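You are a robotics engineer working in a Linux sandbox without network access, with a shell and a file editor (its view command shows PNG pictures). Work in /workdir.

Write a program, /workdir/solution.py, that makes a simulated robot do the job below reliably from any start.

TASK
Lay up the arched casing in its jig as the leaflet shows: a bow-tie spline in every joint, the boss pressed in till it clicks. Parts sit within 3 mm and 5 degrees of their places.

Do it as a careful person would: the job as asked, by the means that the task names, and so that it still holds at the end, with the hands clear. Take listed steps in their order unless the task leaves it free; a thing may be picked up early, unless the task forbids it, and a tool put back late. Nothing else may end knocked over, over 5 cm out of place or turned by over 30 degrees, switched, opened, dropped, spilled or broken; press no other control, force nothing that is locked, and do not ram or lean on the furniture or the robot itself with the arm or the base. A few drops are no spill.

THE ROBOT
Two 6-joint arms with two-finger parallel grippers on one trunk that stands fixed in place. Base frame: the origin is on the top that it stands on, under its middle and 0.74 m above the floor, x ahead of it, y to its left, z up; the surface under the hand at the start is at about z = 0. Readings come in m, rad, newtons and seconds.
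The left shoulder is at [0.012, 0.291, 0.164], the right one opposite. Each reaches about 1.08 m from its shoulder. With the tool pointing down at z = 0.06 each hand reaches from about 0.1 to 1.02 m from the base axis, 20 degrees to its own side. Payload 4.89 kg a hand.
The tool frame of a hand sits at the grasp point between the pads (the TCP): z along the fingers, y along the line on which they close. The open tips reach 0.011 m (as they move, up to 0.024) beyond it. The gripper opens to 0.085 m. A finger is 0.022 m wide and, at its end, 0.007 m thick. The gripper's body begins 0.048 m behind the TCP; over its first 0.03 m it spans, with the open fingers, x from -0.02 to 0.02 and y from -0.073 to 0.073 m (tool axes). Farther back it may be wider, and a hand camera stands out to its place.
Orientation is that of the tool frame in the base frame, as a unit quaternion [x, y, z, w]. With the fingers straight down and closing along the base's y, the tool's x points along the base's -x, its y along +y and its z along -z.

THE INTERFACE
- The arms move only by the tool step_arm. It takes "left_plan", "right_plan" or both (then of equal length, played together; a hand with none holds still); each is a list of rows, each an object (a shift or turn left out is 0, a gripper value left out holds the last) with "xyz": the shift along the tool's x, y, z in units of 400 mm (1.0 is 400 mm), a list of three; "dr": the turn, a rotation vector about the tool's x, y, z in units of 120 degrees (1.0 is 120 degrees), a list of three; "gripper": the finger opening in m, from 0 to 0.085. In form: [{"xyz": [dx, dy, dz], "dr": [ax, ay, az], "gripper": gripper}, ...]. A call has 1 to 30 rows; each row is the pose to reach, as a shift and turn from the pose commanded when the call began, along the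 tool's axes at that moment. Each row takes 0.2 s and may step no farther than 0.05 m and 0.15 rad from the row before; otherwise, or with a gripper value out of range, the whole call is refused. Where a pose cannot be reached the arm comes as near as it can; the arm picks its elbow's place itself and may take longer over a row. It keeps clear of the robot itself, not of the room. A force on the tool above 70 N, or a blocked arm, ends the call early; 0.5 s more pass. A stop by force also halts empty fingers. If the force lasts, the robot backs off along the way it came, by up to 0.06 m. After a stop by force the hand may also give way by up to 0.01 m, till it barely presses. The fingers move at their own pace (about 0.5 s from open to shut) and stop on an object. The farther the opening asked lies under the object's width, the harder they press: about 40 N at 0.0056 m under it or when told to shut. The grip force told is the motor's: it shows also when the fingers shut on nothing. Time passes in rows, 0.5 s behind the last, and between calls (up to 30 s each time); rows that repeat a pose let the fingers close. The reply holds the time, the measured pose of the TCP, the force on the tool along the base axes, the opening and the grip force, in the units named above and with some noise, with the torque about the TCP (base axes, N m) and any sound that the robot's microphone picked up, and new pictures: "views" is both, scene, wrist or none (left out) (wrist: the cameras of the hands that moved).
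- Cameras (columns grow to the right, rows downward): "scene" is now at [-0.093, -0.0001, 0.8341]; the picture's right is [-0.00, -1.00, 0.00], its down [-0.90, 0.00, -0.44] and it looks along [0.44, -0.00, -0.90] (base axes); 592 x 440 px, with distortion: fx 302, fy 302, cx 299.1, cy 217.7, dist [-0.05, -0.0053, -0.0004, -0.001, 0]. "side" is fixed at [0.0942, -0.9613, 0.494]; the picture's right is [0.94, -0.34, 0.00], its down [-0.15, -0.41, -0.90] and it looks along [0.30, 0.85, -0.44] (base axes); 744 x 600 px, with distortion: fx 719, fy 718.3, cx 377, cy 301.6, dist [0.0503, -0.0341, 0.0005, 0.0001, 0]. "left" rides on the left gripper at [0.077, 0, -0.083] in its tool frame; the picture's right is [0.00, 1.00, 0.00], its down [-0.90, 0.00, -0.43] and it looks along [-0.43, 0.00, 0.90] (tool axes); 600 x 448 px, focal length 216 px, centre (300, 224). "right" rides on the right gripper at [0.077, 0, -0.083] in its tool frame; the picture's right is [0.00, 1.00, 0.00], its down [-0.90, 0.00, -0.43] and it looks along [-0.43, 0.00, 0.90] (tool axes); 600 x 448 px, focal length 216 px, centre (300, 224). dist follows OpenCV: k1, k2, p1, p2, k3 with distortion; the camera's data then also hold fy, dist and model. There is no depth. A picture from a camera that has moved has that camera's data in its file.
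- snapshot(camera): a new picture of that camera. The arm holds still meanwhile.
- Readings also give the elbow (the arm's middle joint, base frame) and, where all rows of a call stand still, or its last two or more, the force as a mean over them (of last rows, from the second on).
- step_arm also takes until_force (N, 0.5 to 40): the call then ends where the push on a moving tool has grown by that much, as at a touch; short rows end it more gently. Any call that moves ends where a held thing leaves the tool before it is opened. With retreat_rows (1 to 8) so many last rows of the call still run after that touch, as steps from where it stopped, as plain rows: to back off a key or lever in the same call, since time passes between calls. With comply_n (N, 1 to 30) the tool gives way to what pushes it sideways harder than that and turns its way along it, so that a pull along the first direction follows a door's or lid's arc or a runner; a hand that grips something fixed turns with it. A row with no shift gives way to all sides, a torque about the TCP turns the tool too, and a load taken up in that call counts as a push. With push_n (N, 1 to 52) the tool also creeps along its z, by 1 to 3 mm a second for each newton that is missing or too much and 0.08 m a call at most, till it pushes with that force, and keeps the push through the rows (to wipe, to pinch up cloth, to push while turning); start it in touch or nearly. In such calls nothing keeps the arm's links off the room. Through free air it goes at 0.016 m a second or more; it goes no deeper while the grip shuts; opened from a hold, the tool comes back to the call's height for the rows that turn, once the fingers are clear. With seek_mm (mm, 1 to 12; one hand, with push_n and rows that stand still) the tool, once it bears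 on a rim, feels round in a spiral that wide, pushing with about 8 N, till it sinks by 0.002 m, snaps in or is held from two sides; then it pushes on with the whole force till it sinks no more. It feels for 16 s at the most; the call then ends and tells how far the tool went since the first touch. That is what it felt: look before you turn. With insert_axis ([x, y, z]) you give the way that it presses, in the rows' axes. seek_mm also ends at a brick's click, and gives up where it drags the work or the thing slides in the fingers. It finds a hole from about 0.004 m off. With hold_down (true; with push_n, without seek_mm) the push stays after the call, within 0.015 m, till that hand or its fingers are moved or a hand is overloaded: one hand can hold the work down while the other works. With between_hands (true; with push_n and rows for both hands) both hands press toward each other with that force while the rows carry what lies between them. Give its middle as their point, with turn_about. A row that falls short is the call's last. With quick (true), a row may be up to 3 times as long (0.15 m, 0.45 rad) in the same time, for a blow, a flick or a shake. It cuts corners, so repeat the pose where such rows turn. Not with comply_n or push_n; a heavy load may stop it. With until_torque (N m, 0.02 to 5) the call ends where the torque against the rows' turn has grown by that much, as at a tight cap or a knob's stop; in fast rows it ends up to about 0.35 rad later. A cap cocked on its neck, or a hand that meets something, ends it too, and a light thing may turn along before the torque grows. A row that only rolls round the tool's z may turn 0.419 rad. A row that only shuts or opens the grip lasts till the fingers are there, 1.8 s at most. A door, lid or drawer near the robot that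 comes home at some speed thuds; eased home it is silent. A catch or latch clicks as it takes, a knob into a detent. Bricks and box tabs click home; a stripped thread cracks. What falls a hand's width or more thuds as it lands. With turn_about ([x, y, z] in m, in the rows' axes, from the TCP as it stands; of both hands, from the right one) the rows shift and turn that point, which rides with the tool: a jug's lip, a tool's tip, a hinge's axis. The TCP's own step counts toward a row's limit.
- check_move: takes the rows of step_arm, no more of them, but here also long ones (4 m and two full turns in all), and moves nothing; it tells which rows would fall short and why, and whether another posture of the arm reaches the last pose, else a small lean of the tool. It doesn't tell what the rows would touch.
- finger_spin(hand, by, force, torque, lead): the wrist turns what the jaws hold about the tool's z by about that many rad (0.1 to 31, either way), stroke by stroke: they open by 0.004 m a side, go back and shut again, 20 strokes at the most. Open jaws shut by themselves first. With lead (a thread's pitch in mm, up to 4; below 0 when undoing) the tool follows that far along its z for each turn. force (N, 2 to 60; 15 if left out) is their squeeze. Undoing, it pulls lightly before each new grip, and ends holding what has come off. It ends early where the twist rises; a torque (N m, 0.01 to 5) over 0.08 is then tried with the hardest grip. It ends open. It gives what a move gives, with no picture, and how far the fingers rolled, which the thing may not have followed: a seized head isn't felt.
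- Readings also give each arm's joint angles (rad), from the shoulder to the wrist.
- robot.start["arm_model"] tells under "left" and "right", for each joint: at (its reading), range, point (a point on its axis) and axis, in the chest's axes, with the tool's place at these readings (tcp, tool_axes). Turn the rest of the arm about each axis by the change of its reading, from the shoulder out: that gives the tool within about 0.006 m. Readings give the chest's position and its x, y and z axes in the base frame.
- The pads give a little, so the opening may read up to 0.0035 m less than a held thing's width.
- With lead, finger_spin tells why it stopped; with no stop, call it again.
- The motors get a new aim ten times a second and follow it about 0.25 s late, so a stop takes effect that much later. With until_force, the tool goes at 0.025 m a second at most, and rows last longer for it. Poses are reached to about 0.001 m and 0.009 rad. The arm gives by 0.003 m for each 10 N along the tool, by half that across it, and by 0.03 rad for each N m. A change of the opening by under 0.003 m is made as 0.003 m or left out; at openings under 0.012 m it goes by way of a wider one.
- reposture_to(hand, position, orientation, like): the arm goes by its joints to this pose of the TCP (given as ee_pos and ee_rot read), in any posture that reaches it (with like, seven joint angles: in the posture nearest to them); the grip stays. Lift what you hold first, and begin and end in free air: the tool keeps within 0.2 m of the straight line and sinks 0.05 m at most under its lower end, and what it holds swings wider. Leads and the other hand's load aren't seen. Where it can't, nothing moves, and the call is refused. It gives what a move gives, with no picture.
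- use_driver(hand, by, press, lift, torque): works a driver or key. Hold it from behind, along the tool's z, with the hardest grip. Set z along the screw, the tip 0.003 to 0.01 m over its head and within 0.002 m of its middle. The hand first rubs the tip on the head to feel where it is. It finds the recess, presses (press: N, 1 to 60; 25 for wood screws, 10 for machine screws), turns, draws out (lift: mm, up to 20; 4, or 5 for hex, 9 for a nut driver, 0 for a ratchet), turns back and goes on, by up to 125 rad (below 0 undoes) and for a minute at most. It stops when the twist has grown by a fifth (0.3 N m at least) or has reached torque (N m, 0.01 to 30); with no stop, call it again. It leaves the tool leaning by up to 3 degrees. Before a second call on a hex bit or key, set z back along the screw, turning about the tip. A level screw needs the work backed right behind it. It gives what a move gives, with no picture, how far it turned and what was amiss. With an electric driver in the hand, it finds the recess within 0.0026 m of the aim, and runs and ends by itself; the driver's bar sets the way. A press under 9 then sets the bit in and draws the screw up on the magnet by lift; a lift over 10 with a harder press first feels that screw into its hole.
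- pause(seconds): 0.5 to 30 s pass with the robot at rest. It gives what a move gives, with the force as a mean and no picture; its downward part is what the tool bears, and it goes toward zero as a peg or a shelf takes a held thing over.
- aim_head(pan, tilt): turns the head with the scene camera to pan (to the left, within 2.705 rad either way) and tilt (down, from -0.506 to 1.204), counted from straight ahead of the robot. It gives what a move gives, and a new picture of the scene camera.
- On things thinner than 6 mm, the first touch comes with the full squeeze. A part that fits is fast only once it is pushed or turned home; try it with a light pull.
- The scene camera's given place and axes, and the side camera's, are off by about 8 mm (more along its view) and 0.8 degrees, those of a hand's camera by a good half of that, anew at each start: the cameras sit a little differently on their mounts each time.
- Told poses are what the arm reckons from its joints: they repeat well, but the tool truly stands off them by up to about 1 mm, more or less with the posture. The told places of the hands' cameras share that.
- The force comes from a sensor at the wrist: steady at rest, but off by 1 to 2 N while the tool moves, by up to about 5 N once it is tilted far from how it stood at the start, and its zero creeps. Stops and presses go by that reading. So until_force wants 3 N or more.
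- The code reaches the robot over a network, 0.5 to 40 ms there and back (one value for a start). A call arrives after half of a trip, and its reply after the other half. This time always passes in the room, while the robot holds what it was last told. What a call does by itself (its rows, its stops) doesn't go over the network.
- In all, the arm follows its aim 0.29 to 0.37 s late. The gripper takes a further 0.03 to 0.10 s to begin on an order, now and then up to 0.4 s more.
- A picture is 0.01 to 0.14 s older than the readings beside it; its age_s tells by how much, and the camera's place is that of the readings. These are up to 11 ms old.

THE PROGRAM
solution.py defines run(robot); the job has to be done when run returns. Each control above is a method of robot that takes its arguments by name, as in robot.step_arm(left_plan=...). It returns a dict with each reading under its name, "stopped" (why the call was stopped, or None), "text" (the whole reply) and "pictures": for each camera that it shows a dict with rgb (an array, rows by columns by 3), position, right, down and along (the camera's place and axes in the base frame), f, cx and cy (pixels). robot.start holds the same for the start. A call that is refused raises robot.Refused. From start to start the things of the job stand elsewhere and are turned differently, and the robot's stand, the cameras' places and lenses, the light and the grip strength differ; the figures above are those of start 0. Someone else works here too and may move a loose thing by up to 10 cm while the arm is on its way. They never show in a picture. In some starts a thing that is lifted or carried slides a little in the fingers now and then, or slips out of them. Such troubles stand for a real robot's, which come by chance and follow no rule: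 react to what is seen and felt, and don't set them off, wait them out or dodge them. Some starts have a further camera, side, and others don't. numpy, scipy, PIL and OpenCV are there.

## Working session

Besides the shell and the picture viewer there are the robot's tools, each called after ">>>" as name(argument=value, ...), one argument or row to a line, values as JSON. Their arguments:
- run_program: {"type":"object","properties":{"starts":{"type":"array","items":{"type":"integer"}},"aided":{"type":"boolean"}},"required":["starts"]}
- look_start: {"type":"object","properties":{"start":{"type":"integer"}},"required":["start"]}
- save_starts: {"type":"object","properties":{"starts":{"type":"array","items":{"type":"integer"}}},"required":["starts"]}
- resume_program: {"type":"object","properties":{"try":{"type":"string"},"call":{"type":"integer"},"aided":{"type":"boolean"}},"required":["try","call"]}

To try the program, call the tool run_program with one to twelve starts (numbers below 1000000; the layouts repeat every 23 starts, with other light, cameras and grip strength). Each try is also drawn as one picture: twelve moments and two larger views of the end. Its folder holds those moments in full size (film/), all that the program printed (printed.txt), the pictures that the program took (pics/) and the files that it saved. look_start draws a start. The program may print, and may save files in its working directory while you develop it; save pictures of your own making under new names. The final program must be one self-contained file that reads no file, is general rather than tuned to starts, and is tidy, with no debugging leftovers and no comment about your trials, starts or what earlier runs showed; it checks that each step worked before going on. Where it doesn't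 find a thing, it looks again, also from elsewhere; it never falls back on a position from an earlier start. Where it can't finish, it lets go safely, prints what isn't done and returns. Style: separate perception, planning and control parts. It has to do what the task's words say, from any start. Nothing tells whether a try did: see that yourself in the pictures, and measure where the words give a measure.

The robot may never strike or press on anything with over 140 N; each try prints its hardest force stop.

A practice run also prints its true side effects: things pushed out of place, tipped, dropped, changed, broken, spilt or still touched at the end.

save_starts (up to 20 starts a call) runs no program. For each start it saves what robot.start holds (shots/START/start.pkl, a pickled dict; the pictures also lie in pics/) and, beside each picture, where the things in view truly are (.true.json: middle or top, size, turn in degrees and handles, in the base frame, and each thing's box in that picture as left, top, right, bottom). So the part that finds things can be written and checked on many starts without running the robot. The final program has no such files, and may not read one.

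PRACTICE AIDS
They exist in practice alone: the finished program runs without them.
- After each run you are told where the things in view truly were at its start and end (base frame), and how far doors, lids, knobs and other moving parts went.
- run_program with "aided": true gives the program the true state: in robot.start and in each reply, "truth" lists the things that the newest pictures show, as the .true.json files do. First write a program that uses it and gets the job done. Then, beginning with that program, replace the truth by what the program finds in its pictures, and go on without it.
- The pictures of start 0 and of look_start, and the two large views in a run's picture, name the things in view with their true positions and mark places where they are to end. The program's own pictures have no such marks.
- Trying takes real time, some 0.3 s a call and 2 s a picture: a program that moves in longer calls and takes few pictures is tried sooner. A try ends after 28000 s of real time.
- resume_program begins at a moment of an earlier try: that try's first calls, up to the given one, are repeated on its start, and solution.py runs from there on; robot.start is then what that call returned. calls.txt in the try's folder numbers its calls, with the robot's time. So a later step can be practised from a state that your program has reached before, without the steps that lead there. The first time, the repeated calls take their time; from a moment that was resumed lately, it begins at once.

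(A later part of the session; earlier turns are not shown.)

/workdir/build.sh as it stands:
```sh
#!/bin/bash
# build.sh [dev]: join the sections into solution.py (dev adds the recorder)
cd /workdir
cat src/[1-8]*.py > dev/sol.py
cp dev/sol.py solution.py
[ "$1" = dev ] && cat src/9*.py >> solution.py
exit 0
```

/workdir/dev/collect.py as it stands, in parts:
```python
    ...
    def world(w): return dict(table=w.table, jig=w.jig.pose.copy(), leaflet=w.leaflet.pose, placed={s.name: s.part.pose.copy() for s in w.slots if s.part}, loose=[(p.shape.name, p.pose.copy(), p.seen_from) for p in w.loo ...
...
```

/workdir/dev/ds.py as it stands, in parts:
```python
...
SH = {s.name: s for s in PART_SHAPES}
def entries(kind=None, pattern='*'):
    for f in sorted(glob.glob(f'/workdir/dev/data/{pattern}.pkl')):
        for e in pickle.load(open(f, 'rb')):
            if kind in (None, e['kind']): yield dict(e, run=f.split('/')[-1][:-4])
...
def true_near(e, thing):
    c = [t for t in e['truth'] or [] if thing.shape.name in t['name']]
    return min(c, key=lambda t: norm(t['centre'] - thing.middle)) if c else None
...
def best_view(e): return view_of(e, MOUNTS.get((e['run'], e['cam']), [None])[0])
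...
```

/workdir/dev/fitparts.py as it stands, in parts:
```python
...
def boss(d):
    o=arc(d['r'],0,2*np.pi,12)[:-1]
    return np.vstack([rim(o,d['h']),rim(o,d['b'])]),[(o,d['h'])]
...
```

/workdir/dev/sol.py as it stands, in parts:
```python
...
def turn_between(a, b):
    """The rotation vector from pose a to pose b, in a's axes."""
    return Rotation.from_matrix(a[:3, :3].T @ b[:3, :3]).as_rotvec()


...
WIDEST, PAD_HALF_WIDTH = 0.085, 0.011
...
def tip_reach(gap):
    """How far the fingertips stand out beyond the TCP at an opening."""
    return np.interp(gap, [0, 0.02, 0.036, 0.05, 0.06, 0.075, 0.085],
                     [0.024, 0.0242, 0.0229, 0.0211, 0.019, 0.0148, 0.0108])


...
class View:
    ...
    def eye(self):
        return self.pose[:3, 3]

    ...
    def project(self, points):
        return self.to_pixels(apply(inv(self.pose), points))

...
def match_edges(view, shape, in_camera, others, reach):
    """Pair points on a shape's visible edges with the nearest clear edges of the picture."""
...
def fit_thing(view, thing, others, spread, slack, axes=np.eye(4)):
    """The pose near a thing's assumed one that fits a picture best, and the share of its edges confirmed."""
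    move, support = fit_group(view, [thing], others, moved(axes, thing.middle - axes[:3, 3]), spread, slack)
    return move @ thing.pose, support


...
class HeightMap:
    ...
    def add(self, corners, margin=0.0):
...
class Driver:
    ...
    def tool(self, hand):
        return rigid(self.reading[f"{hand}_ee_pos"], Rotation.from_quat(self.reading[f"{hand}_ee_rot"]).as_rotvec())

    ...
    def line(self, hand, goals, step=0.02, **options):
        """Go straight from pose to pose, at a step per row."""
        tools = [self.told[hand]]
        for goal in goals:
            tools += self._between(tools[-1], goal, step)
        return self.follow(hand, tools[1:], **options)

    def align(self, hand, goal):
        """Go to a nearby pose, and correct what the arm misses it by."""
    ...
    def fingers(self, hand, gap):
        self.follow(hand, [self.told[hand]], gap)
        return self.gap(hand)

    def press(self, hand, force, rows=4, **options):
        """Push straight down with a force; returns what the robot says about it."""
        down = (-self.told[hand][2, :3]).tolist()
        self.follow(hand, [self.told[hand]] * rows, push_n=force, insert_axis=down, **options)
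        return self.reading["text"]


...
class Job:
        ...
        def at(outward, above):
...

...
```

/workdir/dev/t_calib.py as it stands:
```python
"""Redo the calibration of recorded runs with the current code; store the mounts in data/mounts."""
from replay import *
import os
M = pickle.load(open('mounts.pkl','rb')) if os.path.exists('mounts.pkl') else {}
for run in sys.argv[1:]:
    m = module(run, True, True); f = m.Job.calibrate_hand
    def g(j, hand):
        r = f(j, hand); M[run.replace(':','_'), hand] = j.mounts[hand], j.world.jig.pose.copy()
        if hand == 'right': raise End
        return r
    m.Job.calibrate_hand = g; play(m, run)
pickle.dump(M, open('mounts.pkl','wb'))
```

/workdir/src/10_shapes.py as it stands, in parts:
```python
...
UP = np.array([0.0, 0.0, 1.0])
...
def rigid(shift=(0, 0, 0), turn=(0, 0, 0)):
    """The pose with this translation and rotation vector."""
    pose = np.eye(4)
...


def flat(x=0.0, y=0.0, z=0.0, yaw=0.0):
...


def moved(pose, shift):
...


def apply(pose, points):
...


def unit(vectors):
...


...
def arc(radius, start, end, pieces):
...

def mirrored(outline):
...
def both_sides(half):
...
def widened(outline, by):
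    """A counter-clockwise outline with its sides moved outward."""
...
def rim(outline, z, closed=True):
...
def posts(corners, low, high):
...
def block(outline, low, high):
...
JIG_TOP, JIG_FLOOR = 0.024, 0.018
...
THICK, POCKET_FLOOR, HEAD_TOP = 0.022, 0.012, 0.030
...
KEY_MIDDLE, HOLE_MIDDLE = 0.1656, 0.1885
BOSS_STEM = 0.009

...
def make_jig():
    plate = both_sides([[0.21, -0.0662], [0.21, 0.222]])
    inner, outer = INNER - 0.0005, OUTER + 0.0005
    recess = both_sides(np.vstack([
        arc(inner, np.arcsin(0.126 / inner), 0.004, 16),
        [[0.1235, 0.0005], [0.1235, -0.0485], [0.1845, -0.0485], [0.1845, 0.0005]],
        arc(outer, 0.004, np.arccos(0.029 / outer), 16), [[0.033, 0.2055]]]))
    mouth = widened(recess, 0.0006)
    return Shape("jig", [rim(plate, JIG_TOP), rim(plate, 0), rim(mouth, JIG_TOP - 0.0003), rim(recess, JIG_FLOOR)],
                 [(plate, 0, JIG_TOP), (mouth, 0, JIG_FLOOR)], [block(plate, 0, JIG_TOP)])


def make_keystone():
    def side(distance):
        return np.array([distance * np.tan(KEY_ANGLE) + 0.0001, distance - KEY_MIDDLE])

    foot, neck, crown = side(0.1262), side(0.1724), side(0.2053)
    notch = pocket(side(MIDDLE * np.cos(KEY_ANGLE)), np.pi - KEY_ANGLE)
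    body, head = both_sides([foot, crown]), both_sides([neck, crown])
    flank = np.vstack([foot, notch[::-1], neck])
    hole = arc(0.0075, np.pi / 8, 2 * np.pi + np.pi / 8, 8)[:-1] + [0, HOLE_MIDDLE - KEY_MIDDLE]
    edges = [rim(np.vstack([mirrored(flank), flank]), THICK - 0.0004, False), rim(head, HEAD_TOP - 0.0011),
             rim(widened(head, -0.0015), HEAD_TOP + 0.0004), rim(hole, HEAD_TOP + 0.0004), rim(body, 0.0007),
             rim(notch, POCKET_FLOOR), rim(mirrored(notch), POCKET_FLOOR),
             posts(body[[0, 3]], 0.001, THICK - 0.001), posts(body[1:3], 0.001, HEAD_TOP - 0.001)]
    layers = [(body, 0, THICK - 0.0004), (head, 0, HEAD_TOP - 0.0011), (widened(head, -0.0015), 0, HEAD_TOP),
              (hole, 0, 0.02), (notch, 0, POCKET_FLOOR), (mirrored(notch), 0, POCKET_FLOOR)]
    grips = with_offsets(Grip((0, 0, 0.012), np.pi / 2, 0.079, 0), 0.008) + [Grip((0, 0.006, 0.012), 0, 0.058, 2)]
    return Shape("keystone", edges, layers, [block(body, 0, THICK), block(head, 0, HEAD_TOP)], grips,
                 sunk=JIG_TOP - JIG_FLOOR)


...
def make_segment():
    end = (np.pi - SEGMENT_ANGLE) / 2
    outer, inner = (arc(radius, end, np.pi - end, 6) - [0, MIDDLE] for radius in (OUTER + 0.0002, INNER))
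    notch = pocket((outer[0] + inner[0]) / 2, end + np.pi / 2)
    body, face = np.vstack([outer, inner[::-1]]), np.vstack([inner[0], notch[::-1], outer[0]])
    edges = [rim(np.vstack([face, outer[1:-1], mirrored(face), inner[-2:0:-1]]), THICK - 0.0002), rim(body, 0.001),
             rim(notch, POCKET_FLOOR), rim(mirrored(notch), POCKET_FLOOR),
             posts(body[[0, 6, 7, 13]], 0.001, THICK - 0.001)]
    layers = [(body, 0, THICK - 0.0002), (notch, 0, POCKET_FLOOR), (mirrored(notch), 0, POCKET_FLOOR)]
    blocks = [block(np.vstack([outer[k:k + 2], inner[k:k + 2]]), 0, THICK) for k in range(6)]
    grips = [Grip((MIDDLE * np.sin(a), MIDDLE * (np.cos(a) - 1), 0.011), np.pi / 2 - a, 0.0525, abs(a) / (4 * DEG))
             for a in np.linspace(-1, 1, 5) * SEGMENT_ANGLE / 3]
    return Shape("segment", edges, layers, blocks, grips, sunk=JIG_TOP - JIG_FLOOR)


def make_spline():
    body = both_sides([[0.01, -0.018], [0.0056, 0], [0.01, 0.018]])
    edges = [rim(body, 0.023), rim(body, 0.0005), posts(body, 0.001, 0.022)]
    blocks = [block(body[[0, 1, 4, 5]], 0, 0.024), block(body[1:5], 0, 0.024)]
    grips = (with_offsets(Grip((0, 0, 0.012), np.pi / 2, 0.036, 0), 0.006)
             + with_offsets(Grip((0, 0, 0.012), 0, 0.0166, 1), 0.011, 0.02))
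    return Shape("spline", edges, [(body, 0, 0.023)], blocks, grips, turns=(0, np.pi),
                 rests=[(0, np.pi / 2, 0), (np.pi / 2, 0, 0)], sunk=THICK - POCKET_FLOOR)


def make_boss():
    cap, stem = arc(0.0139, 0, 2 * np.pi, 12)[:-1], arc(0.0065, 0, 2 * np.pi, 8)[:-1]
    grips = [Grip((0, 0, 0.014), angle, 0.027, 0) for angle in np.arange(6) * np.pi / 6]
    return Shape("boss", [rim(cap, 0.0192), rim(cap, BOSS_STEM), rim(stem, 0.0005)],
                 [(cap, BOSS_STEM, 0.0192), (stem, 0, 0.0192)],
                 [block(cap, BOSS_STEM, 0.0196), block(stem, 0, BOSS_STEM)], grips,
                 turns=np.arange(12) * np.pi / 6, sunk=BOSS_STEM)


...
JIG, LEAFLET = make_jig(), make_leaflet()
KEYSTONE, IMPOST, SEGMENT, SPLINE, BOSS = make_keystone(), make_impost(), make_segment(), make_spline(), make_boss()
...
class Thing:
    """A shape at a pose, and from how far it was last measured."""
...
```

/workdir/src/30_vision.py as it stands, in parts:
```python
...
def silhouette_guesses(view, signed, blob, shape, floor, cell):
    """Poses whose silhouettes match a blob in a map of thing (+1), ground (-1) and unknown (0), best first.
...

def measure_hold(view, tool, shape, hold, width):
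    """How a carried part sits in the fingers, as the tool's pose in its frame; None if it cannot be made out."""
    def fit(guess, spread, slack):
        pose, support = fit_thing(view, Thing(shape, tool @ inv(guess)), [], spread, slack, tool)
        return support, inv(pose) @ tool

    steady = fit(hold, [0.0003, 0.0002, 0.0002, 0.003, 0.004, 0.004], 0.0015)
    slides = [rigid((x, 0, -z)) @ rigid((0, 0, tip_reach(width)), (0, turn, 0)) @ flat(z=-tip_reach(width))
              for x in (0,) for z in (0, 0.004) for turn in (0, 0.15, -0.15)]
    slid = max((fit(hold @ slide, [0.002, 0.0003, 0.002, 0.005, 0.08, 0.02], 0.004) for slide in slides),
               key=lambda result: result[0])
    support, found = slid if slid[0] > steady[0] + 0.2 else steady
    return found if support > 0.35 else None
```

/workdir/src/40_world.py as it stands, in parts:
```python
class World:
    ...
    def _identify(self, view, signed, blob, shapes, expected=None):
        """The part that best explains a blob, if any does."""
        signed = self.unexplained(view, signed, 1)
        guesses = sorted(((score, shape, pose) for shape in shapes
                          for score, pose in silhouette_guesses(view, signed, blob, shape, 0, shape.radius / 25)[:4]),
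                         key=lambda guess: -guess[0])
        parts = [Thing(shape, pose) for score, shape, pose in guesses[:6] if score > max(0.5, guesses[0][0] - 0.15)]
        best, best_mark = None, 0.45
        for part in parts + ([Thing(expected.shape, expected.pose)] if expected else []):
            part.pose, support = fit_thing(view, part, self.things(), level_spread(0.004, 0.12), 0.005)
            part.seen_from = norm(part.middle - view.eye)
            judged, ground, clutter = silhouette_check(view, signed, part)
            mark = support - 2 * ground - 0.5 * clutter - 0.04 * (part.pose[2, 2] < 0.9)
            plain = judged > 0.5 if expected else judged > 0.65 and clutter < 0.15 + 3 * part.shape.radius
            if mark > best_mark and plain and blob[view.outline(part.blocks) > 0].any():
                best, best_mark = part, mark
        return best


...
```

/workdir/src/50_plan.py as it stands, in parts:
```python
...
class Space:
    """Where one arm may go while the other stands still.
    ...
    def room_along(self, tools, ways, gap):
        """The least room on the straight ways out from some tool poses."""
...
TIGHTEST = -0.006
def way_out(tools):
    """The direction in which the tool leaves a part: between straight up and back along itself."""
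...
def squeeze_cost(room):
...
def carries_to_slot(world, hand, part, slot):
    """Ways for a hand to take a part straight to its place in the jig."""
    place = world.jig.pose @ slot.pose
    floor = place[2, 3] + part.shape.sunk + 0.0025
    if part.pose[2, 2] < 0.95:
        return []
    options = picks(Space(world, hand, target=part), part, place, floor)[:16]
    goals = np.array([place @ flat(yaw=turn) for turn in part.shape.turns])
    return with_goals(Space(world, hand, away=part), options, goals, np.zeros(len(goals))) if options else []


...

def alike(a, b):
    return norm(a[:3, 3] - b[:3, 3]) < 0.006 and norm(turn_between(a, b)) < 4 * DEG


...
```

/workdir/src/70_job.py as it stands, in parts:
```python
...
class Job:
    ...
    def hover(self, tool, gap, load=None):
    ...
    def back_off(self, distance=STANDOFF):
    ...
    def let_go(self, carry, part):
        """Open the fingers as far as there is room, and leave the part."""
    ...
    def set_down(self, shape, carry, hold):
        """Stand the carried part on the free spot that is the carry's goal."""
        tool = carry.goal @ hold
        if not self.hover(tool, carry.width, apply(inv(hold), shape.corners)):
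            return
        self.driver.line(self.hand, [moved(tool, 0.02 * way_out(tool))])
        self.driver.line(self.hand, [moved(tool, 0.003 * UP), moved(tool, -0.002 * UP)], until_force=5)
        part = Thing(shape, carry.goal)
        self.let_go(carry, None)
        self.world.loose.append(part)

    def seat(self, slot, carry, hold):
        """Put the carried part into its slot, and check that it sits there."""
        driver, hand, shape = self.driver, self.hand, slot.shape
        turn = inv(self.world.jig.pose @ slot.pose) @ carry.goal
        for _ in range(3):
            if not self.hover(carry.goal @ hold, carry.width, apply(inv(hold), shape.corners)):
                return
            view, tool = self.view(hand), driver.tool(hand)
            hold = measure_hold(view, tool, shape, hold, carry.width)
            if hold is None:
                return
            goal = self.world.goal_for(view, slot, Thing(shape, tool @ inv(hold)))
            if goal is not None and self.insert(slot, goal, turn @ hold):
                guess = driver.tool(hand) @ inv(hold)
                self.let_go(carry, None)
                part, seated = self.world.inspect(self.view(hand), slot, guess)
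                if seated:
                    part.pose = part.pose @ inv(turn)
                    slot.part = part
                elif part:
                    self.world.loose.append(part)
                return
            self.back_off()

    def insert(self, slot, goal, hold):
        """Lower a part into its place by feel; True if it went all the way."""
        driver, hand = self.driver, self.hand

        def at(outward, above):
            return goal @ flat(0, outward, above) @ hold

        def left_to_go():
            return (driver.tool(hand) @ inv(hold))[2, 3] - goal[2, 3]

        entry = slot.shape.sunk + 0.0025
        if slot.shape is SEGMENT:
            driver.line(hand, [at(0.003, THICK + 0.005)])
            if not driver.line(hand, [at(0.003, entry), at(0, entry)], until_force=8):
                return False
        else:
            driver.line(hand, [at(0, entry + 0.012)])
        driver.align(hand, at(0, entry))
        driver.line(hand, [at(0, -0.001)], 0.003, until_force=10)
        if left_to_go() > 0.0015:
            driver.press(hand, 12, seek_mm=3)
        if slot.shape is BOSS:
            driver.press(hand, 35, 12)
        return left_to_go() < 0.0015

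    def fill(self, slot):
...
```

```bash
cd /workdir; python - <<'EOF'
p='src/10_shapes.py'; s=open(p).read()
s=s.replace("""    body = both_sides([[0.01, -0.018], [0.0056, 0], [0.01, 0.018]])
    edges = [rim(body, 0.023), rim(body, 0.0005), posts(body, 0.001, 0.022)]""","""    body = both_sides([[0.01, -0.018], [0.00555, 0], [0.01, 0.018]])
    edges = [rim(body, 0.0233), rim(body, 0.002), posts(body[[0, 2, 3, 5]], 0.002, 0.023)]""")
s=s.replace("[(body, 0, 0.023)], blocks","[(body, 0.002, 0.0233)], blocks")
s=s.replace("""    cap, stem = arc(0.0139, 0, 2 * np.pi, 12)[:-1], arc(0.0065, 0, 2 * np.pi, 8)[:-1]""","""    cap, stem, dome = (arc(radius, 0, 2 * np.pi, sides)[:-1] for radius, sides in ((0.0139, 16), (0.0065, 8), (0.0051, 8)))""")
s=s.replace("""[rim(cap, 0.0192), rim(cap, BOSS_STEM), rim(stem, 0.0005)],
                 [(cap, BOSS_STEM, 0.0192), (stem, 0, 0.0192)],
                 [block(cap, BOSS_STEM, 0.0196),""","""[rim(cap, BOSS_TOP), rim(dome, BOSS_TOP), rim(cap, BOSS_STEM), rim(stem, 0.0005)],
                 [(cap, BOSS_STEM, BOSS_TOP), (stem, 0, BOSS_TOP)],
                 [block(cap, BOSS_STEM, BOSS_TOP),""")
s=s.replace("BOSS_STEM = 0.009","BOSS_STEM, BOSS_TOP = 0.009, 0.0197")
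open(p,'w').write(s)
EOF
./build.sh dev; cd dev; cat > t_fitedges.py <<'EOF'
from ds import *
import itertools
for name in sys.argv[1:]:
  S = SH.get(name, JIG); obs = []
  for e in entries():
    if e['kind'] == 'goal_for' and S is not JIG: continue
    v = None
    if e['kind'] == 'measure_hold':
        a = Thing(S, e['tool'] @ inv(e['hold']))
        if e['shape'] == name and norm(true_near(e, a)['centre'] - a.middle) < .0016 and true_near(e, a)['tilt'] < 2:
            obs.append([e, a.pose, [], [.0005, .0005, .0003, .005, .005, .01]])
        continue
    T = [t for t in map(true_thing, e['truth']) if t] + [Thing(JIG, e['world']['jig'])]
    for t in T:
        if t.shape is S and norm(t.middle - e['picture']['position']) < (.3 if S is JIG else .23) and (S is not JIG or len(e['world']['placed']) < 6 and e['kind'] != 'goal_for'):
            obs.append([e, t.pose, [o for o in T if o is not t], [.001, .001, .0003, .002, .002, .02]])
  obs = obs[::max(1, len(obs) // 60)]; print(name, len(obs), 'observations')
  for o in obs: o[0] = best_view(o[0])
  E0 = S.edges.copy(); d = unit(E0[:, 1] - E0[:, 0]); post = abs(d[:, 2]) > .5
  U = np.where(post[:, None], [1, 0, 0], np.cross(d, UP)); W = np.where(post[:, None], [0, 1, 0], UP); n = len(E0)
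  p = np.zeros((n, 2))
  for it in range(4):
    S.edges = E0 + (p[:, :1] * U + p[:, 1:] * W)[:, None]; H = np.eye(2 * n) / .0007 ** 2; g = p.ravel() / .0007 ** 2; sup = []; cnt = np.zeros(n); q = np.zeros(n)
    for v, pose0, others, spread in obs:
        pose, s = fit_thing(v, Thing(S, pose0), others, spread, .002); mm = match_edges(v, S, inv(v.pose) @ pose, others, 2.5)
        if len(mm.points) < 10: continue
        sup.append(s); A, B = S.edges[:, 0], S.edges[:, 1]; dd = B - A
        sh = ((mm.points[:, None] - A) * dd).sum(2) / (dd * dd).sum(1); ed = norm(A + sh.clip(0, 1)[..., None] * dd - mm.points[:, None], axis=2).argmin(1)
        def res(P, x=np.zeros(6)): return ((v.project(apply(pose @ rigid(x[:3], x[3:]), P)) - mm.pixels) * mm.normals).sum(1)
        r = res(mm.points); Jp = np.zeros((len(r), 2 * n))
        for k, D in enumerate((U, W)): Jp[np.arange(len(r)), 2 * ed + k] = (res(mm.points + 1e-5 * D[ed]) - r) / 1e-5
        Jx = np.stack([res(mm.points, x) - r for x in np.eye(6) * 1e-5], 1) / 1e-5
        w = mm.strength / (1 + (r / .6) ** 2) * .5; Hx = (Jx.T * w) @ Jx + np.diag(1 / np.array(spread) ** 2)
        C = (Jp.T * w) @ Jx; H += (Jp.T * w) @ Jp - C @ np.linalg.solve(Hx, C.T); g += (Jp.T * w) @ r
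        np.add.at(cnt, ed, 1); np.add.at(q, ed, mm.strength * np.exp(-r ** 2))
    p = p - np.linalg.solve(H, g).reshape(n, 2); print('support %.3f' % np.mean(sup), end=' ')
  print()
  for k in range(n):
    c = E0[k].mean(0) * 1000
    if cnt[k] > 40 and c[0] >= -.1 and (S is not JIG or cnt[k] > 200 and (k < 8 or k % 4 == 0 or norm(E0[k, 1] - E0[k, 0]) > .02)): print(f"  {k}: mid({c[0]:.0f},{c[1]:.0f},{c[2]:.1f}) {'post' if post[k] else 'out(%.1f,%.1f)' % tuple(U[k, :2])} n{cnt[k]:.0f} q{q[k] / cnt[k]:.2f}  d {p[k, 0] * 1000:.1f} {p[k, 1] * 1000:.1f}")
  S.edges = E0; del obs
EOF
(python t_fitedges.py jig impost > /tmp/b.txt 2>&1 &  python t_fitedges.py keystone segment; wait; cat /tmp/b.txt)
```

```text
keystone 42 observations
support 0.751 support 0.808 support 0.830 support 0.846 
  5: mid(0,-39,21.6) out(0.0,-1.0) n562 q0.89  d -0.2 0.6
  6: mid(22,-29,21.6) out(1.0,-0.2) n290 q0.83  d -0.1 0.1
  7: mid(14,-20,21.6) out(-0.1,1.0) n247 q0.87  d -0.5 0.4
  8: mid(6,-11,21.6) out(1.0,-0.2) n270 q0.89  d -0.2 0.2
  9: mid(16,-4,21.6) out(-0.4,-0.9) n194 q0.94  d 0.0 0.5
  10: mid(26,-0,21.6) out(1.0,-0.2) n167 q0.77  d 0.1 -0.0
  11: mid(30,23,28.9) out(1.0,-0.2) n218 q0.55  d -0.2 -1.2
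  12: mid(0,40,28.9) out(0.0,1.0) n800 q0.76  d -0.9 0.1
  14: mid(0,7,28.9) out(0.0,-1.0) n740 q0.84  d -0.1 -0.2
  15: mid(28,23,30.4) out(1.0,-0.2) n379 q0.83  d 0.3 -1.1
  16: mid(0,38,30.4) out(0.0,1.0) n766 q0.70  d -0.2 -0.4
  18: mid(0,8,30.4) out(0.0,-1.0) n709 q0.86  d 0.0 0.2
  19: mid(5,28,30.4) out(0.7,0.7) n71 q0.65  d 0.5 -0.6
  20: mid(0,30,30.4) out(0.0,1.0) n71 q0.70  d 0.3 -0.4
  24: mid(-0,16,30.4) out(0.0,-1.0) n71 q0.91  d -0.0 -0.4
  25: mid(5,18,30.4) out(0.7,-0.7) n69 q0.79  d 0.3 0.0
  26: mid(7,23,30.4) out(1.0,-0.0) n73 q0.83  d 0.4 0.1
  27: mid(26,0,0.7) out(1.0,-0.2) n108 q0.94  d -0.1 0.3
  28: mid(0,40,0.7) out(0.0,1.0) n81 q0.83  d -0.1 -0.1
  30: mid(0,-39,0.7) out(0.0,-1.0) n92 q0.76  d 0.2 -0.4
  31: mid(16,-4,12.0) out(0.4,0.9) n118 q0.80  d -0.4 0.2
  32: mid(6,-11,12.0) out(-1.0,0.2) n57 q0.87  d 0.3 -0.1
  33: mid(14,-20,12.0) out(0.1,-1.0) n83 q0.89  d 0.3 0.0
  34: mid(24,-13,12.0) out(1.0,-0.2) n123 q0.90  d -0.1 0.2
  39: mid(20,-39,11.0) post n64 q0.82  d 0.1 -0.1
  41: mid(33,40,15.0) post n41 q0.65  d -0.2 -0.2
segment 64 observations
support 0.871 support 0.880 support 0.883 support 0.884 
  0: mid(48,-24,21.8) out(0.9,-0.3) n389 q0.84  d -0.2 0.5
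  1: mid(42,-14,21.8) out(0.1,1.0) n358 q0.93  d -0.3 -0.0
  2: mid(36,-3,21.8) out(0.9,-0.3) n378 q0.94  d -0.0 0.3
  3: mid(48,1,21.8) out(-0.6,-0.8) n297 q0.90  d -0.2 0.2
  4: mid(59,6,21.8) out(0.9,-0.3) n335 q0.82  d -0.1 0.4
  5: mid(52,18,21.8) out(0.3,1.0) n412 q0.90  d -0.1 -0.1
  6: mid(32,23,21.8) out(0.2,1.0) n428 q0.84  d -0.1 -0.1
  7: mid(11,26,21.8) out(0.1,1.0) n404 q0.90  d -0.1 -0.0
  19: mid(8,-26,21.8) out(-0.1,-1.0) n280 q0.93  d 0.1 -0.1
  20: mid(22,-28,21.8) out(-0.2,-1.0) n293 q0.92  d 0.1 -0.2
  21: mid(37,-32,21.8) out(-0.3,-1.0) n299 q0.93  d 0.1 -0.2
  34: mid(37,-32,1.0) out(-0.3,-1.0) n67 q0.86  d -0.0 -0.1
  35: mid(53,-9,1.0) out(0.9,-0.3) n82 q0.95  d -0.2 0.2
  36: mid(48,1,12.0) out(0.6,0.8) n145 q0.84  d 0.2 -0.3
  37: mid(36,-3,12.0) out(-0.9,0.3) n79 q0.75  d -0.2 0.4
  38: mid(42,-14,12.0) out(-0.1,-1.0) n115 q0.76  d 0.3 -0.1
  39: mid(53,-9,12.0) out(0.9,-0.3) n168 q0.89  d -0.0 0.5
  44: mid(62,15,11.0) post n56 q0.78  d 0.0 -0.1
  47: mid(44,-34,11.0) post n161 q0.78  d 0.1 0.0
jig 55 observations
support 0.788 support 0.851 support 0.874 support 0.882 
  0: mid(210,78,24.0) out(1.0,0.0) n2379 q0.97  d -0.6 0.3
  1: mid(0,222,24.0) out(0.0,1.0) n1978 q0.96  d -0.4 0.2
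  3: mid(0,-66,24.0) out(0.0,-1.0) n3835 q0.97  d -0.3 0.3
  25: mid(123,-24,23.7) out(-1.0,0.0) n397 q0.71  d 0.3 0.6
  26: mid(154,-49,23.7) out(0.0,-1.0) n381 q0.86  d -0.1 -0.1
  27: mid(185,-24,23.7) out(1.0,0.0) n255 q0.81  d -0.2 -0.7
  46: mid(0,206,23.7) out(0.0,1.0) n414 q0.91  d -0.1 -0.3
  85: mid(0,125,23.7) out(0.0,-1.0) n543 q0.77  d 0.7 1.3
  104: mid(154,-48,18.0) out(0.0,-1.0) n362 q0.99  d 0.5 0.6
  105: mid(184,-24,18.0) out(1.0,0.0) n240 q0.98  d 0.1 0.6
  124: mid(0,206,18.0) out(0.0,1.0) n401 q0.98  d 0.2 0.9
impost 73 observations
support 0.833 support 0.847 support 0.851 support 0.852 
  0: mid(30,0,22.0) out(1.0,0.0) n1159 q0.86  d 0.1 -0.1
  1: mid(18,24,22.0) out(0.0,1.0) n590 q0.76  d -0.0 -0.1
  2: mid(8,15,22.0) out(-1.0,-0.2) n430 q0.93  d -0.3 0.4
  3: mid(0,6,22.0) out(0.0,1.0) n416 q0.85  d -0.1 -0.1
  7: mid(0,-24,22.0) out(0.0,-1.0) n1423 q0.86  d -0.2 0.1
  11: mid(0,-24,0.5) out(0.0,-1.0) n50 q0.96  d 0.0 -0.0
  13: mid(0,6,12.0) out(0.0,-1.0) n261 q0.84  d -0.0 0.4
  14: mid(8,15,12.0) out(1.0,0.2) n123 q0.67  d 0.2 0.2
  15: mid(0,24,12.0) out(0.0,1.0) n183 q0.85  d 0.1 0.4
  16: mid(30,-24,11.0) post n132 q0.79  d 0.2 -0.1
  17: mid(30,24,11.0) post n191 q0.80  d 0.1 0.0
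  23: mid(6,24,16.5) post n72 q0.79  d -0.1 0.1
```

```bash
cd /workdir; python - <<'EOF'
p='src/10_shapes.py'; s=open(p).read()
s=s.replace("plate = both_sides([[0.21, -0.0662], [0.21, 0.222]])","plate = both_sides([[0.2095, -0.066], [0.2095, 0.2216]])")
s=s.replace("rim(mouth, JIG_TOP - 0.0003), rim(recess, JIG_FLOOR)]","rim(mouth, JIG_TOP - 0.0003), rim(recess, JIG_FLOOR + 0.0004)]")
s=s.replace("""    edges = [rim(np.vstack([mirrored(flank), flank]), THICK - 0.0004, False), rim(head, HEAD_TOP - 0.0011),
             rim(widened(head, -0.0015), HEAD_TOP + 0.0004), rim(hole, HEAD_TOP + 0.0004), rim(body, 0.0007),""","""    edges = [rim(np.vstack([mirrored(flank), flank]), THICK, False), rim(widened(head, -0.0003), HEAD_TOP - 0.0016),
             rim(widened(head, -0.0015), HEAD_TOP), rim(hole, HEAD_TOP), rim(body, 0.0007),""")
s=s.replace("layers = [(body, 0, THICK - 0.0004), (head, 0, HEAD_TOP - 0.0011),","layers = [(body, 0, THICK), (head, 0, HEAD_TOP - 0.0016),")
s=s.replace("hole = arc(0.0075,","hole = arc(0.0077,")
s=s.replace("THICK - 0.0002","THICK")
open(p,'w').write(s)
EOF
./build.sh dev; cd dev; python t_calib.py 9:0 9:1 9:3 9:4 &
sed -i 's/(S is not JIG or cnt\[k\] > 200 and.*)): print/(S is not JIG or cnt[k] > 60 and k % 3 == 0): print/' t_fitedges.py; wait; python t_fitedges.py jig
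```

```text
#17 calibrate n5 [ 0.6 -3.6 -6.4]mm [ 0.1 -0.1 -0.1]deg jig (256.1,-30.3,0.0 yaw-90.1 tilt0.0) support 0.83
#31 calibrate n5 [4.8 2.1 2.2]mm [ 0.1 -0.1  0.1]deg jig (256.0,-30.0,0.0 yaw-90.0 tilt0.0) support 0.79
#17 calibrate n5 [4.  2.1 3.3]mm [-0.4  0.   0.1]deg jig (256.0,-130.4,0.0 yaw-89.9 tilt0.0) support 0.78
#32 calibrate n5 [ 3.7 -4.9 -5.6]mm [ 0.1 -0.3 -0. ]deg jig (255.5,-130.2,0.0 yaw-89.9 tilt0.0) support 0.78
#17 calibrate n5 [ 1.3 -0.  -3.8]mm [-0.2 -0.4  0. ]deg jig (256.5,69.5,0.0 yaw-89.9 tilt0.0) support 0.80
#31 calibrate n5 [-1.9  2.   2.6]mm [ 0.3  0.  -0.2]deg jig (256.9,70.0,0.0 yaw-89.7 tilt0.0) support 0.79
#17 calibrate n5 [ 2.  -2.3 -0.2]mm [-0.3 -0.2 -0.4]deg jig (255.2,-130.7,0.0 yaw-90.0 tilt0.0) support 0.80
#32 calibrate n5 [-4.3 -2.5  1.9]mm [0.1 0.3 0. ]deg jig (255.4,-131.1,0.0 yaw-90.1 tilt0.0) support 0.80
jig 55 observations
support 0.802 support 0.855 support 0.877 support 0.884 
  0: mid(210,78,24.0) out(1.0,0.0) n2389 q0.97  d -0.5 0.6
  3: mid(0,-66,24.0) out(0.0,-1.0) n3793 q0.97  d -0.5 0.3
  9: mid(36,122,23.7) out(-0.3,-1.0) n153 q0.68  d -0.3 0.4
  12: mid(66,108,23.7) out(-0.5,-0.9) n160 q0.76  d -0.2 0.5
  15: mid(92,87,23.7) out(-0.7,-0.7) n146 q0.66  d 0.2 0.1
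  18: mid(112,60,23.7) out(-0.9,-0.5) n112 q0.79  d -0.1 0.3
  21: mid(124,28,23.7) out(-1.0,-0.2) n110 q0.70  d 0.1 0.1
  27: mid(185,-24,23.7) out(1.0,0.0) n255 q0.82  d -0.4 -0.5
  30: mid(179,24,23.7) out(1.0,0.1) n108 q0.87  d -0.3 -0.8
  33: mid(167,70,23.7) out(0.9,0.4) n147 q0.83  d -0.3 -0.9
  36: mid(143,111,23.7) out(0.8,0.6) n153 q0.75  d -0.3 -0.8
  39: mid(109,145,23.7) out(0.6,0.8) n160 q0.80  d -0.1 -1.0
  42: mid(67,168,23.7) out(0.4,0.9) n179 q0.80  d 0.1 -1.2
  45: mid(32,192,23.7) out(1.0,-0.1) n136 q0.91  d -0.1 0.6
  105: mid(184,-24,18.4) out(1.0,0.0) n241 q0.98  d -0.2 0.4
  108: mid(179,24,18.4) out(1.0,0.1) n104 q0.93  d -0.4 0.4
  111: mid(166,70,18.4) out(0.9,0.4) n145 q0.88  d 0.0 -0.1
  114: mid(142,111,18.4) out(0.8,0.6) n143 q0.91  d -0.1 0.1
  117: mid(108,144,18.4) out(0.6,0.8) n150 q0.83  d 0.2 -0.1
  120: mid(67,167,18.4) out(0.4,0.9) n168 q0.85  d -0.2 0.5
  123: mid(31,192,18.4) out(1.0,-0.1) n138 q0.88  d -0.8 0.3
```

```bash
cd /workdir/dev; cat > t_hold2.py <<'EOF'
from ds import *
import collections
R=collections.defaultdict(list)
for e in entries('measure_hold'):
    S=SH[e['shape']]; tool=e['tool']; a=Thing(S, tool@inv(e['hold'])); t=true_near(e,a)
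    if t is None or norm(t['centre']-a.middle)>.02: continue
    v=best_view(e); row=[]
    for spread,slack in (([.0005,.0003,.0003,.003,.005,.005],.0015),([.002,.0003,.003,.005,.08,.02],.004)):
        p,s=fit_thing(v,a,[],spread,slack,tool); b=Thing(S,p)
        row+= [*((b.middle-a.middle)@tool[:3,:3]*1000), *np.degrees(turn_between(tool, p@e['hold'])), s]
    R[e['shape']].append(row+[*((t['centre']-a.middle)@tool[:3,:3]*1000),t['tilt']])
np.set_printoptions(precision=1)
for k,r in R.items():
    r=np.array(r); r[:,[6,13]]*=10; print(k,len(r)); print(' mean',r.mean(0)); print(' std ',r.std(0))
    if k in('boss','spline'): print(r)
EOF
python t_hold2.py
```

```text
keystone 4
 mean [-1.  -0.5  0.2 -0.1  0.6  0.5  7.5 -1.1 -0.5  0.2 -0.1  1.1  0.6  8.  -0.3 -0.   0.2  0. ]
 std  [0.6 0.2 0.3 0.  0.4 0.2 0.3 0.6 0.1 0.5 0.1 0.1 0.2 0.2 0.2 0.1 0.3 0. ]
impost 8
 mean [-0.2 -0.1  0.  -0.  -0.1  0.   8.8 -0.3 -0.1  0.2 -0.  -0.2  0.1  8.9 -0.1 -0.1 -0.   0.1]
 std  [0.4 0.3 0.1 0.  0.2 0.1 0.3 0.4 0.3 0.3 0.1 0.4 0.2 0.4 0.6 0.3 0.3 0.3]
segment 16
 mean [-0.3  0.   0.2  0.  -0.2 -0.1  8.4 -0.4  0.   0.3  0.  -0.4 -0.1  8.4 -0.   0.4 -0.   0.1]
 std  [0.4 0.3 0.2 0.  0.2 0.2 0.6 0.4 0.3 0.4 0.1 0.3 0.3 0.5 0.5 0.3 0.4 0.3]
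spline 24
 mean [ 0.2 -0.1  0.1 -0.  -0.  -0.   9.  -0.7 -0.1  1.2 -0.   3.8 -0.1  9.   0.1  0.1  0.1  0.5]
 std  [0.4 0.1 0.1 0.  0.  0.1 0.9 1.1 0.1 1.5 0.  3.8 0.4 0.6 0.7 0.3 0.6 0.9]
[[ 0.1 -0.1  0.1  0.  -0.  -0.   9.4 -0.4 -0.1  0.8  0.  -0.  -0.3  9.6 -0.2  0.4  0.2  0. ]
 [ 0.6  0.   0.2  0.  -0.1 -0.   8.5 -1.9 -0.   3.6  0.   7.6 -0.2  8.4  0.2 -0.   0.1  1. ]
 [ 0.6  0.   0.2  0.  -0.  -0.1  8.7  0.5  0.   0.4  0.  -0.  -0.3  8.8  0.8  0.  -0.   1. ]
 [ 1.  -0.2  0.3 -0.  -0.   0.   9.3 -1.4 -0.1  3.3 -0.   8.  -0.1  9.   0.8  0.5  0.2  0. ]
 [ 0.1 -0.2  0.1  0.  -0.  -0.   9.6 -1.7 -0.1  2.2  0.   7.9 -0.3  8.8  0.1  0.  -0.5  0. ]
 [ 0.2 -0.1  0.1 -0.  -0.1  0.1  9.4  0.5 -0.1 -0.4 -0.  -0.8  0.4  9.7  0.4 -0.1 -0.2  0. ]
 [ 0.2 -0.   0.1  0.  -0.  -0.   9.6 -2.  -0.   2.6  0.   7.9 -0.1  8.9 -0.7  0.3 -0.5  0. ]
 [ 0.3 -0.   0.1 -0.  -0.   0.   8.7 -1.6 -0.   2.4 -0.   7.7  0.1  8.6 -0.3 -0.3  0.5  0. ]
 [-0.1 -0.2 -0.  -0.  -0.  -0.   9.4 -0.3 -0.1  0.2 -0.  -0.1 -0.3  9.5 -0.7  0.5 -0.1  0. ]
 [ 0.3  0.   0.1 -0.   0.1 -0.   5.6  0.7  0.2  0.5 -0.   4.2  1.   9.4  1.6 -0.5 -0.8  4. ]
 [ 0.2 -0.1  0.1 -0.  -0.   0.   9.8  0.2 -0.1  0.1 -0.  -0.4  0.   9.8  0.3 -0.   0.3  0. ]
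 [ 0.5 -0.  -0.   0.  -0.  -0.   8.5  1.   0.  -0.6  0.  -0.5 -0.2  8.9  1.2  0.4 -1.1  1. ]
 [ 0.5  0.   0.2 -0.  -0.1  0.1  9.8 -1.6 -0.   2.8 -0.   7.6  0.1  8.5  0.5  0.3  0.4  1. ]
 [-0.2 -0.1 -0.   0.  -0.  -0.   9.  -2.4 -0.   2.7  0.   7.5 -0.3  8.6 -0.3  0.2  0.1  0. ]
 [ 0.3 -0.1  0.1 -0.  -0.   0.   9.2 -0.2 -0.1  0.8 -0.  -0.2  0.3  9.3  0.5 -0.6  0.3  1. ]
 [ 0.3 -0.1  0.1 -0.  -0.  -0.   9.9 -1.6 -0.   2.4  0.   7.9 -0.1  8.6  0.2 -0.3  0.1  0. ]
 [ 1.1 -0.1  0.4  0.  -0.1 -0.   8.9 -1.4 -0.1  3.5  0.   6.9 -0.4  8.  -0.4 -0.3  2.   1. ]
 [ 0.7 -0.1  0.2  0.  -0.  -0.1  9.4  0.4 -0.1  0.7  0.   0.  -0.3  9.5  0.8  0.1  0.3  0. ]
 [-0.2  0.2 -0.  -0.   0.   0.2  9.5 -0.4  0.1  0.3 -0.   0.1  0.9  9.9 -0.1 -0.1  0.1  0. ]
 [-0.7 -0.2 -0.2 -0.   0.   0.   9.4 -0.8 -0.2  0.  -0.   0.1  0.1  9.5 -0.6  0.2 -0.1  0. ]
 [-0.1 -0.3 -0.  -0.   0.   0.   8.9 -2.4  0.   2.7 -0.   7.5  0.   7.3 -0.8  0.2  0.4  1. ]
 [-0.3 -0.  -0.2  0.  -0.  -0.   9.4 -0.5 -0.  -0.2  0.   7.6 -0.2  9.5 -0.7  0.1 -0.2  0. ]
 [ 0.3 -0.5  0.  -0.  -0.  -0.1  6.9  1.2 -0.4 -1.7 -0.   5.1 -1.   9.  -0.   0.4 -0.2  0. ]
 [-0.1 -0.4 -0.   0.  -0.  -0.1  8.4 -0.4 -0.3  0.4 -0.  -0.1 -0.4  8.4 -1.2  0.3  0.2  0. ]]
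boss 4
 mean [-0.1 -0.  -0.  -0.  -0.   0.   7.9  0.3  0.  -0.5  0.   1.6  0.   7.6  0.2  0.2 -0.8  3. ]
 std  [0.5 0.1 0.2 0.  0.  0.  1.  0.8 0.  1.  0.  2.  0.  0.8 0.9 0.4 0.3 2.7]
[[-0.9  0.  -0.2 -0.   0.   0.   7.  -0.9  0.  -0.4 -0.  -0.1  0.   7.  -1.2  0.1 -0.8  7. ]
 [ 0.5  0.1  0.2  0.   0.   0.   6.9  0.1  0.1  0.9  0.   0.9  0.1  7.2  0.9  0.6 -0.7  4. ]
 [ 0.3  0.   0.  -0.   0.   0.   8.9  0.7  0.  -0.4 -0.   0.5  0.   8.9  0.7  0.4 -0.4  0. ]
 [-0.2 -0.2 -0.1 -0.  -0.  -0.   8.9  1.2  0.1 -2.   0.   5.1 -0.   7.   0.6 -0.5 -1.3  1. ]]
```

```bash
cd /workdir; python - <<'EOF'
p='src/30_vision.py'; s=open(p).read()
old=s[s.index("def measure_hold"):]
new='''def measure_hold(view, tool, shape, hold, width):
    """How a carried part sits in the fingers, as the tool's pose in its frame; None if it cannot be made out."""
    closing = tool[:3, 1]
    down = unit(closing * closing[2] - UP)
    axes = np.eye(4)
    axes[:3, :3] = np.c_[np.cross(closing, down), closing, down]
    pads = tool @ flat(z=tip_reach(width) - 0.008)

    def fit(sag, swing, spread, slack):
        guess = moved(pads @ rigid(turn=(0, swing, 0)) @ inv(pads) @ tool @ inv(hold), sag * down)
        pose, support = fit_thing(view, Thing(shape, guess), [], spread, slack, axes)
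        return support, inv(pose) @ tool

    steady = fit(0, 0, [0.0004, 0.0002, 0.0004, 0.003, 0.005, 0.005], 0.0015)
    sagged = [fit(sag, 0, [0.0003, 0.0002, 0.002, 0.003, 0.005, 0.005], 0.002) for sag in (0.002, 0.005, 0.008)]
    swung = [fit(sag, swing, [0.002, 0.0003, 0.002, 0.005, 0.06, 0.02], 0.003)
             for sag in (0, 0.004) for swing in (0, 0.12, -0.12, 0.25, -0.25)]
    doubts = [0] + [0.05] * len(sagged) + [0.3] * len(swung)
    (support, found), _ = max(zip([steady] + sagged + swung, doubts), key=lambda pair: pair[0][0] - pair[1])
    return found if support > 0.35 else None
'''
s=s.replace(old,new)
open(p,'w').write(s)

p='src/10_shapes.py'; s=open(p).read()
s=s.replace("turns=np.arange(12) * np.pi / 6, sunk=BOSS_STEM)","turns=np.arange(12) * np.pi / 6, sunk=BOSS_STEM)")
open(p,'w').write(s)

p='src/50_plan.py'; s=open(p).read()
s=s.replace("""    floor = place[2, 3] + part.shape.sunk + 0.0025
""","""    floor = place[2, 3] + part.shape.sunk + (-0.0015 if part.shape is BOSS else 0.0025)
    if part.shape is BOSS:
        place = moved(place, 0.0035 * UP)
        floor += 0.0035
""")
s=s.replace("def alike(a, b):",'''def pressing_poses(space, point):
    """Tool poses that put the shut fingertips on a point from above, best first."""
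    leans = np.repeat([0, 0.15, -0.15], 12)
    tools = np.array([flat(*point, k * np.pi / 6) @ rigid(turn=(0, np.pi + lean, 0)) @ flat(z=-tip_reach(0))
                      for k, lean in enumerate(leans)])
    tools = moved(tools, PAD_HALF_WIDTH * np.abs(leans)[:, None] * UP)
    room = space.room_along(moved(tools, 0.003 * UP), way_out(tools), 0)
    costs = 6 * np.abs(leans) + [squeeze_cost(r) for r in room]
    return [(costs[k], tools[k]) for k in np.argsort(costs) if room[k] > TIGHTEST]


def alike(a, b):''')
open(p,'w').write(s)

p='src/40_world.py'; s=open(p).read()
s=s.replace("""                              for score, pose in silhouette_guesses(view, signed, blob, shape, 0, shape.radius / 25)[:4]),""","XX")
s=s.replace("mark = support - 2 * ground - 0.5 * clutter - 0.04 * (part.pose[2, 2] < 0.9)","mark = support - 2 * ground - 0.5 * clutter - 0.12 * (part.pose[2, 2] < 0.9)")
open(p,'w').write(s)

p='src/70_job.py'; s=open(p).read()
s=s.replace("""            turn = inv""","XX") if 0 else s
s=s.replace("turn = inv(self.world.jig.pose @ slot.pose) @ carry.goal","turn = inv(self.world.jig.pose @ slot.pose) @ carry.goal\n        turn[:3, 3] = 0")
s=s.replace("""                self.let_go(carry, None)
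                part, seated""","""                self.let_go(carry, None)
                if shape is BOSS:
                    self.click_in(Thing(shape, guess))
                part, seated""")
s=s.replace("""        driver.line(hand, [at(0, -0.001)], 0.003, until_force=10)
        if left_to_go() > 0.0015:
            driver.press(hand, 12, seek_mm=3)
        if slot.shape is BOSS:
            driver.press(hand, 35, 12)
        return left_to_go() < 0.0015
""","""        short = 0.004 if slot.shape is BOSS else 0
        driver.line(hand, [at(0, short - 0.001)], 0.003, until_force=10)
        if left_to_go() > short + 0.0015:
            driver.press(hand, 12, seek_mm=3)
        return left_to_go() < short + 0.0025

    def click_in(self, boss):
        driver, hand = self.driver, self.hand
        top = apply(boss.pose, BOSS_TOP * UP[None])[0]
        tools = pressing_poses(Space(self.world, hand), top)
        tool = min(tools, key=lambda option: option[0] + 0.3 * norm(turn_between(option[1], driver.told[hand])))[1]
        driver.fingers(hand, 0)
        self.hover(tool, 0)
        driver.line(hand, [moved(tool, 0.012 * UP)])
        driver.align(hand, moved(tool, 0.004 * UP))
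        for force in (35, 50):
            if "snap" in driver.press(hand, force, 12):
                break
        self.back_off()
""")
open(p,'w').write(s)
EOF
./build.sh dev; cd dev;  cat > t_hold2.py <<'EOF'
from ds import *
import collections
R=collections.defaultdict(list)
for e in entries('measure_hold', sys.argv[1] if sys.argv[1:] else '*'):
    S=SH[e['shape']]; tool=e['tool']; a=Thing(S, tool@inv(e['hold'])); t=true_near(e,a)
    if t is None or norm(t['centre']-a.middle)>.02: continue
    v=best_view(e); h=measure_hold(v,tool,S,e['hold'],e['width'])
    if h is None: print(e['run'],e['call'],S.name,'NONE'); continue
    b=Thing(S,tool@inv(h)); err=(t['centre']-b.middle)@tool[:3,:3]*1000; tilt=np.degrees(np.arccos(min(1,b.pose[2,2])))
    R[S.name].append([*err,tilt-t['tilt']])
    if norm(err)>1.5 or abs(tilt-t['tilt'])>2.5 or norm(t['centre']-a.middle)>.002: print(e['run'],e['call'],S.name,e['width'],'true-assumed',(t['centre']-a.middle)@tool[:3,:3]*1000,'err',err,'tilt %.1f true %d'%(tilt,t['tilt']))
for k,r in R.items(): print(k,len(r),np.mean(r,0),np.std(r,0))
EOF
python t_hold2.py
```

```text
9_0 301 boss 0.027 true-assumed [-1.24  0.1  -0.76] err [-0.58  0.07 -0.29] tilt 0.3 true 7
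9_1 328 boss 0.027 true-assumed [ 0.92  0.63 -0.68] err [ 0.58  0.57 -1.06] tilt 0.2 true 4
9_3 247 spline 0.036 true-assumed [-0.39 -0.29  2.  ] err [-0.27 -0.18 -0.17] tilt 0.4 true 1
9_4 245 spline 0.0166 true-assumed [-0.04  0.35 -0.2 ] err [-1.34  0.73  1.51] tilt 5.4 true 0
keystone 4 [0.64 0.42 0.07 0.69] [0.31 0.12 0.39 0.38]
impost 8 [ 0.04  0.   -0.06  0.16] [0.54 0.33 0.45 0.34]
segment 16 [ 0.27  0.34 -0.21  0.2 ] [0.25 0.29 0.34 0.21]
spline 24 [-0.14  0.13 -0.07  0.12] [0.49 0.35 0.52 1.17]
boss 4 [ 0.28  0.17 -0.77 -2.79] [0.51 0.34 0.36 2.71]
```

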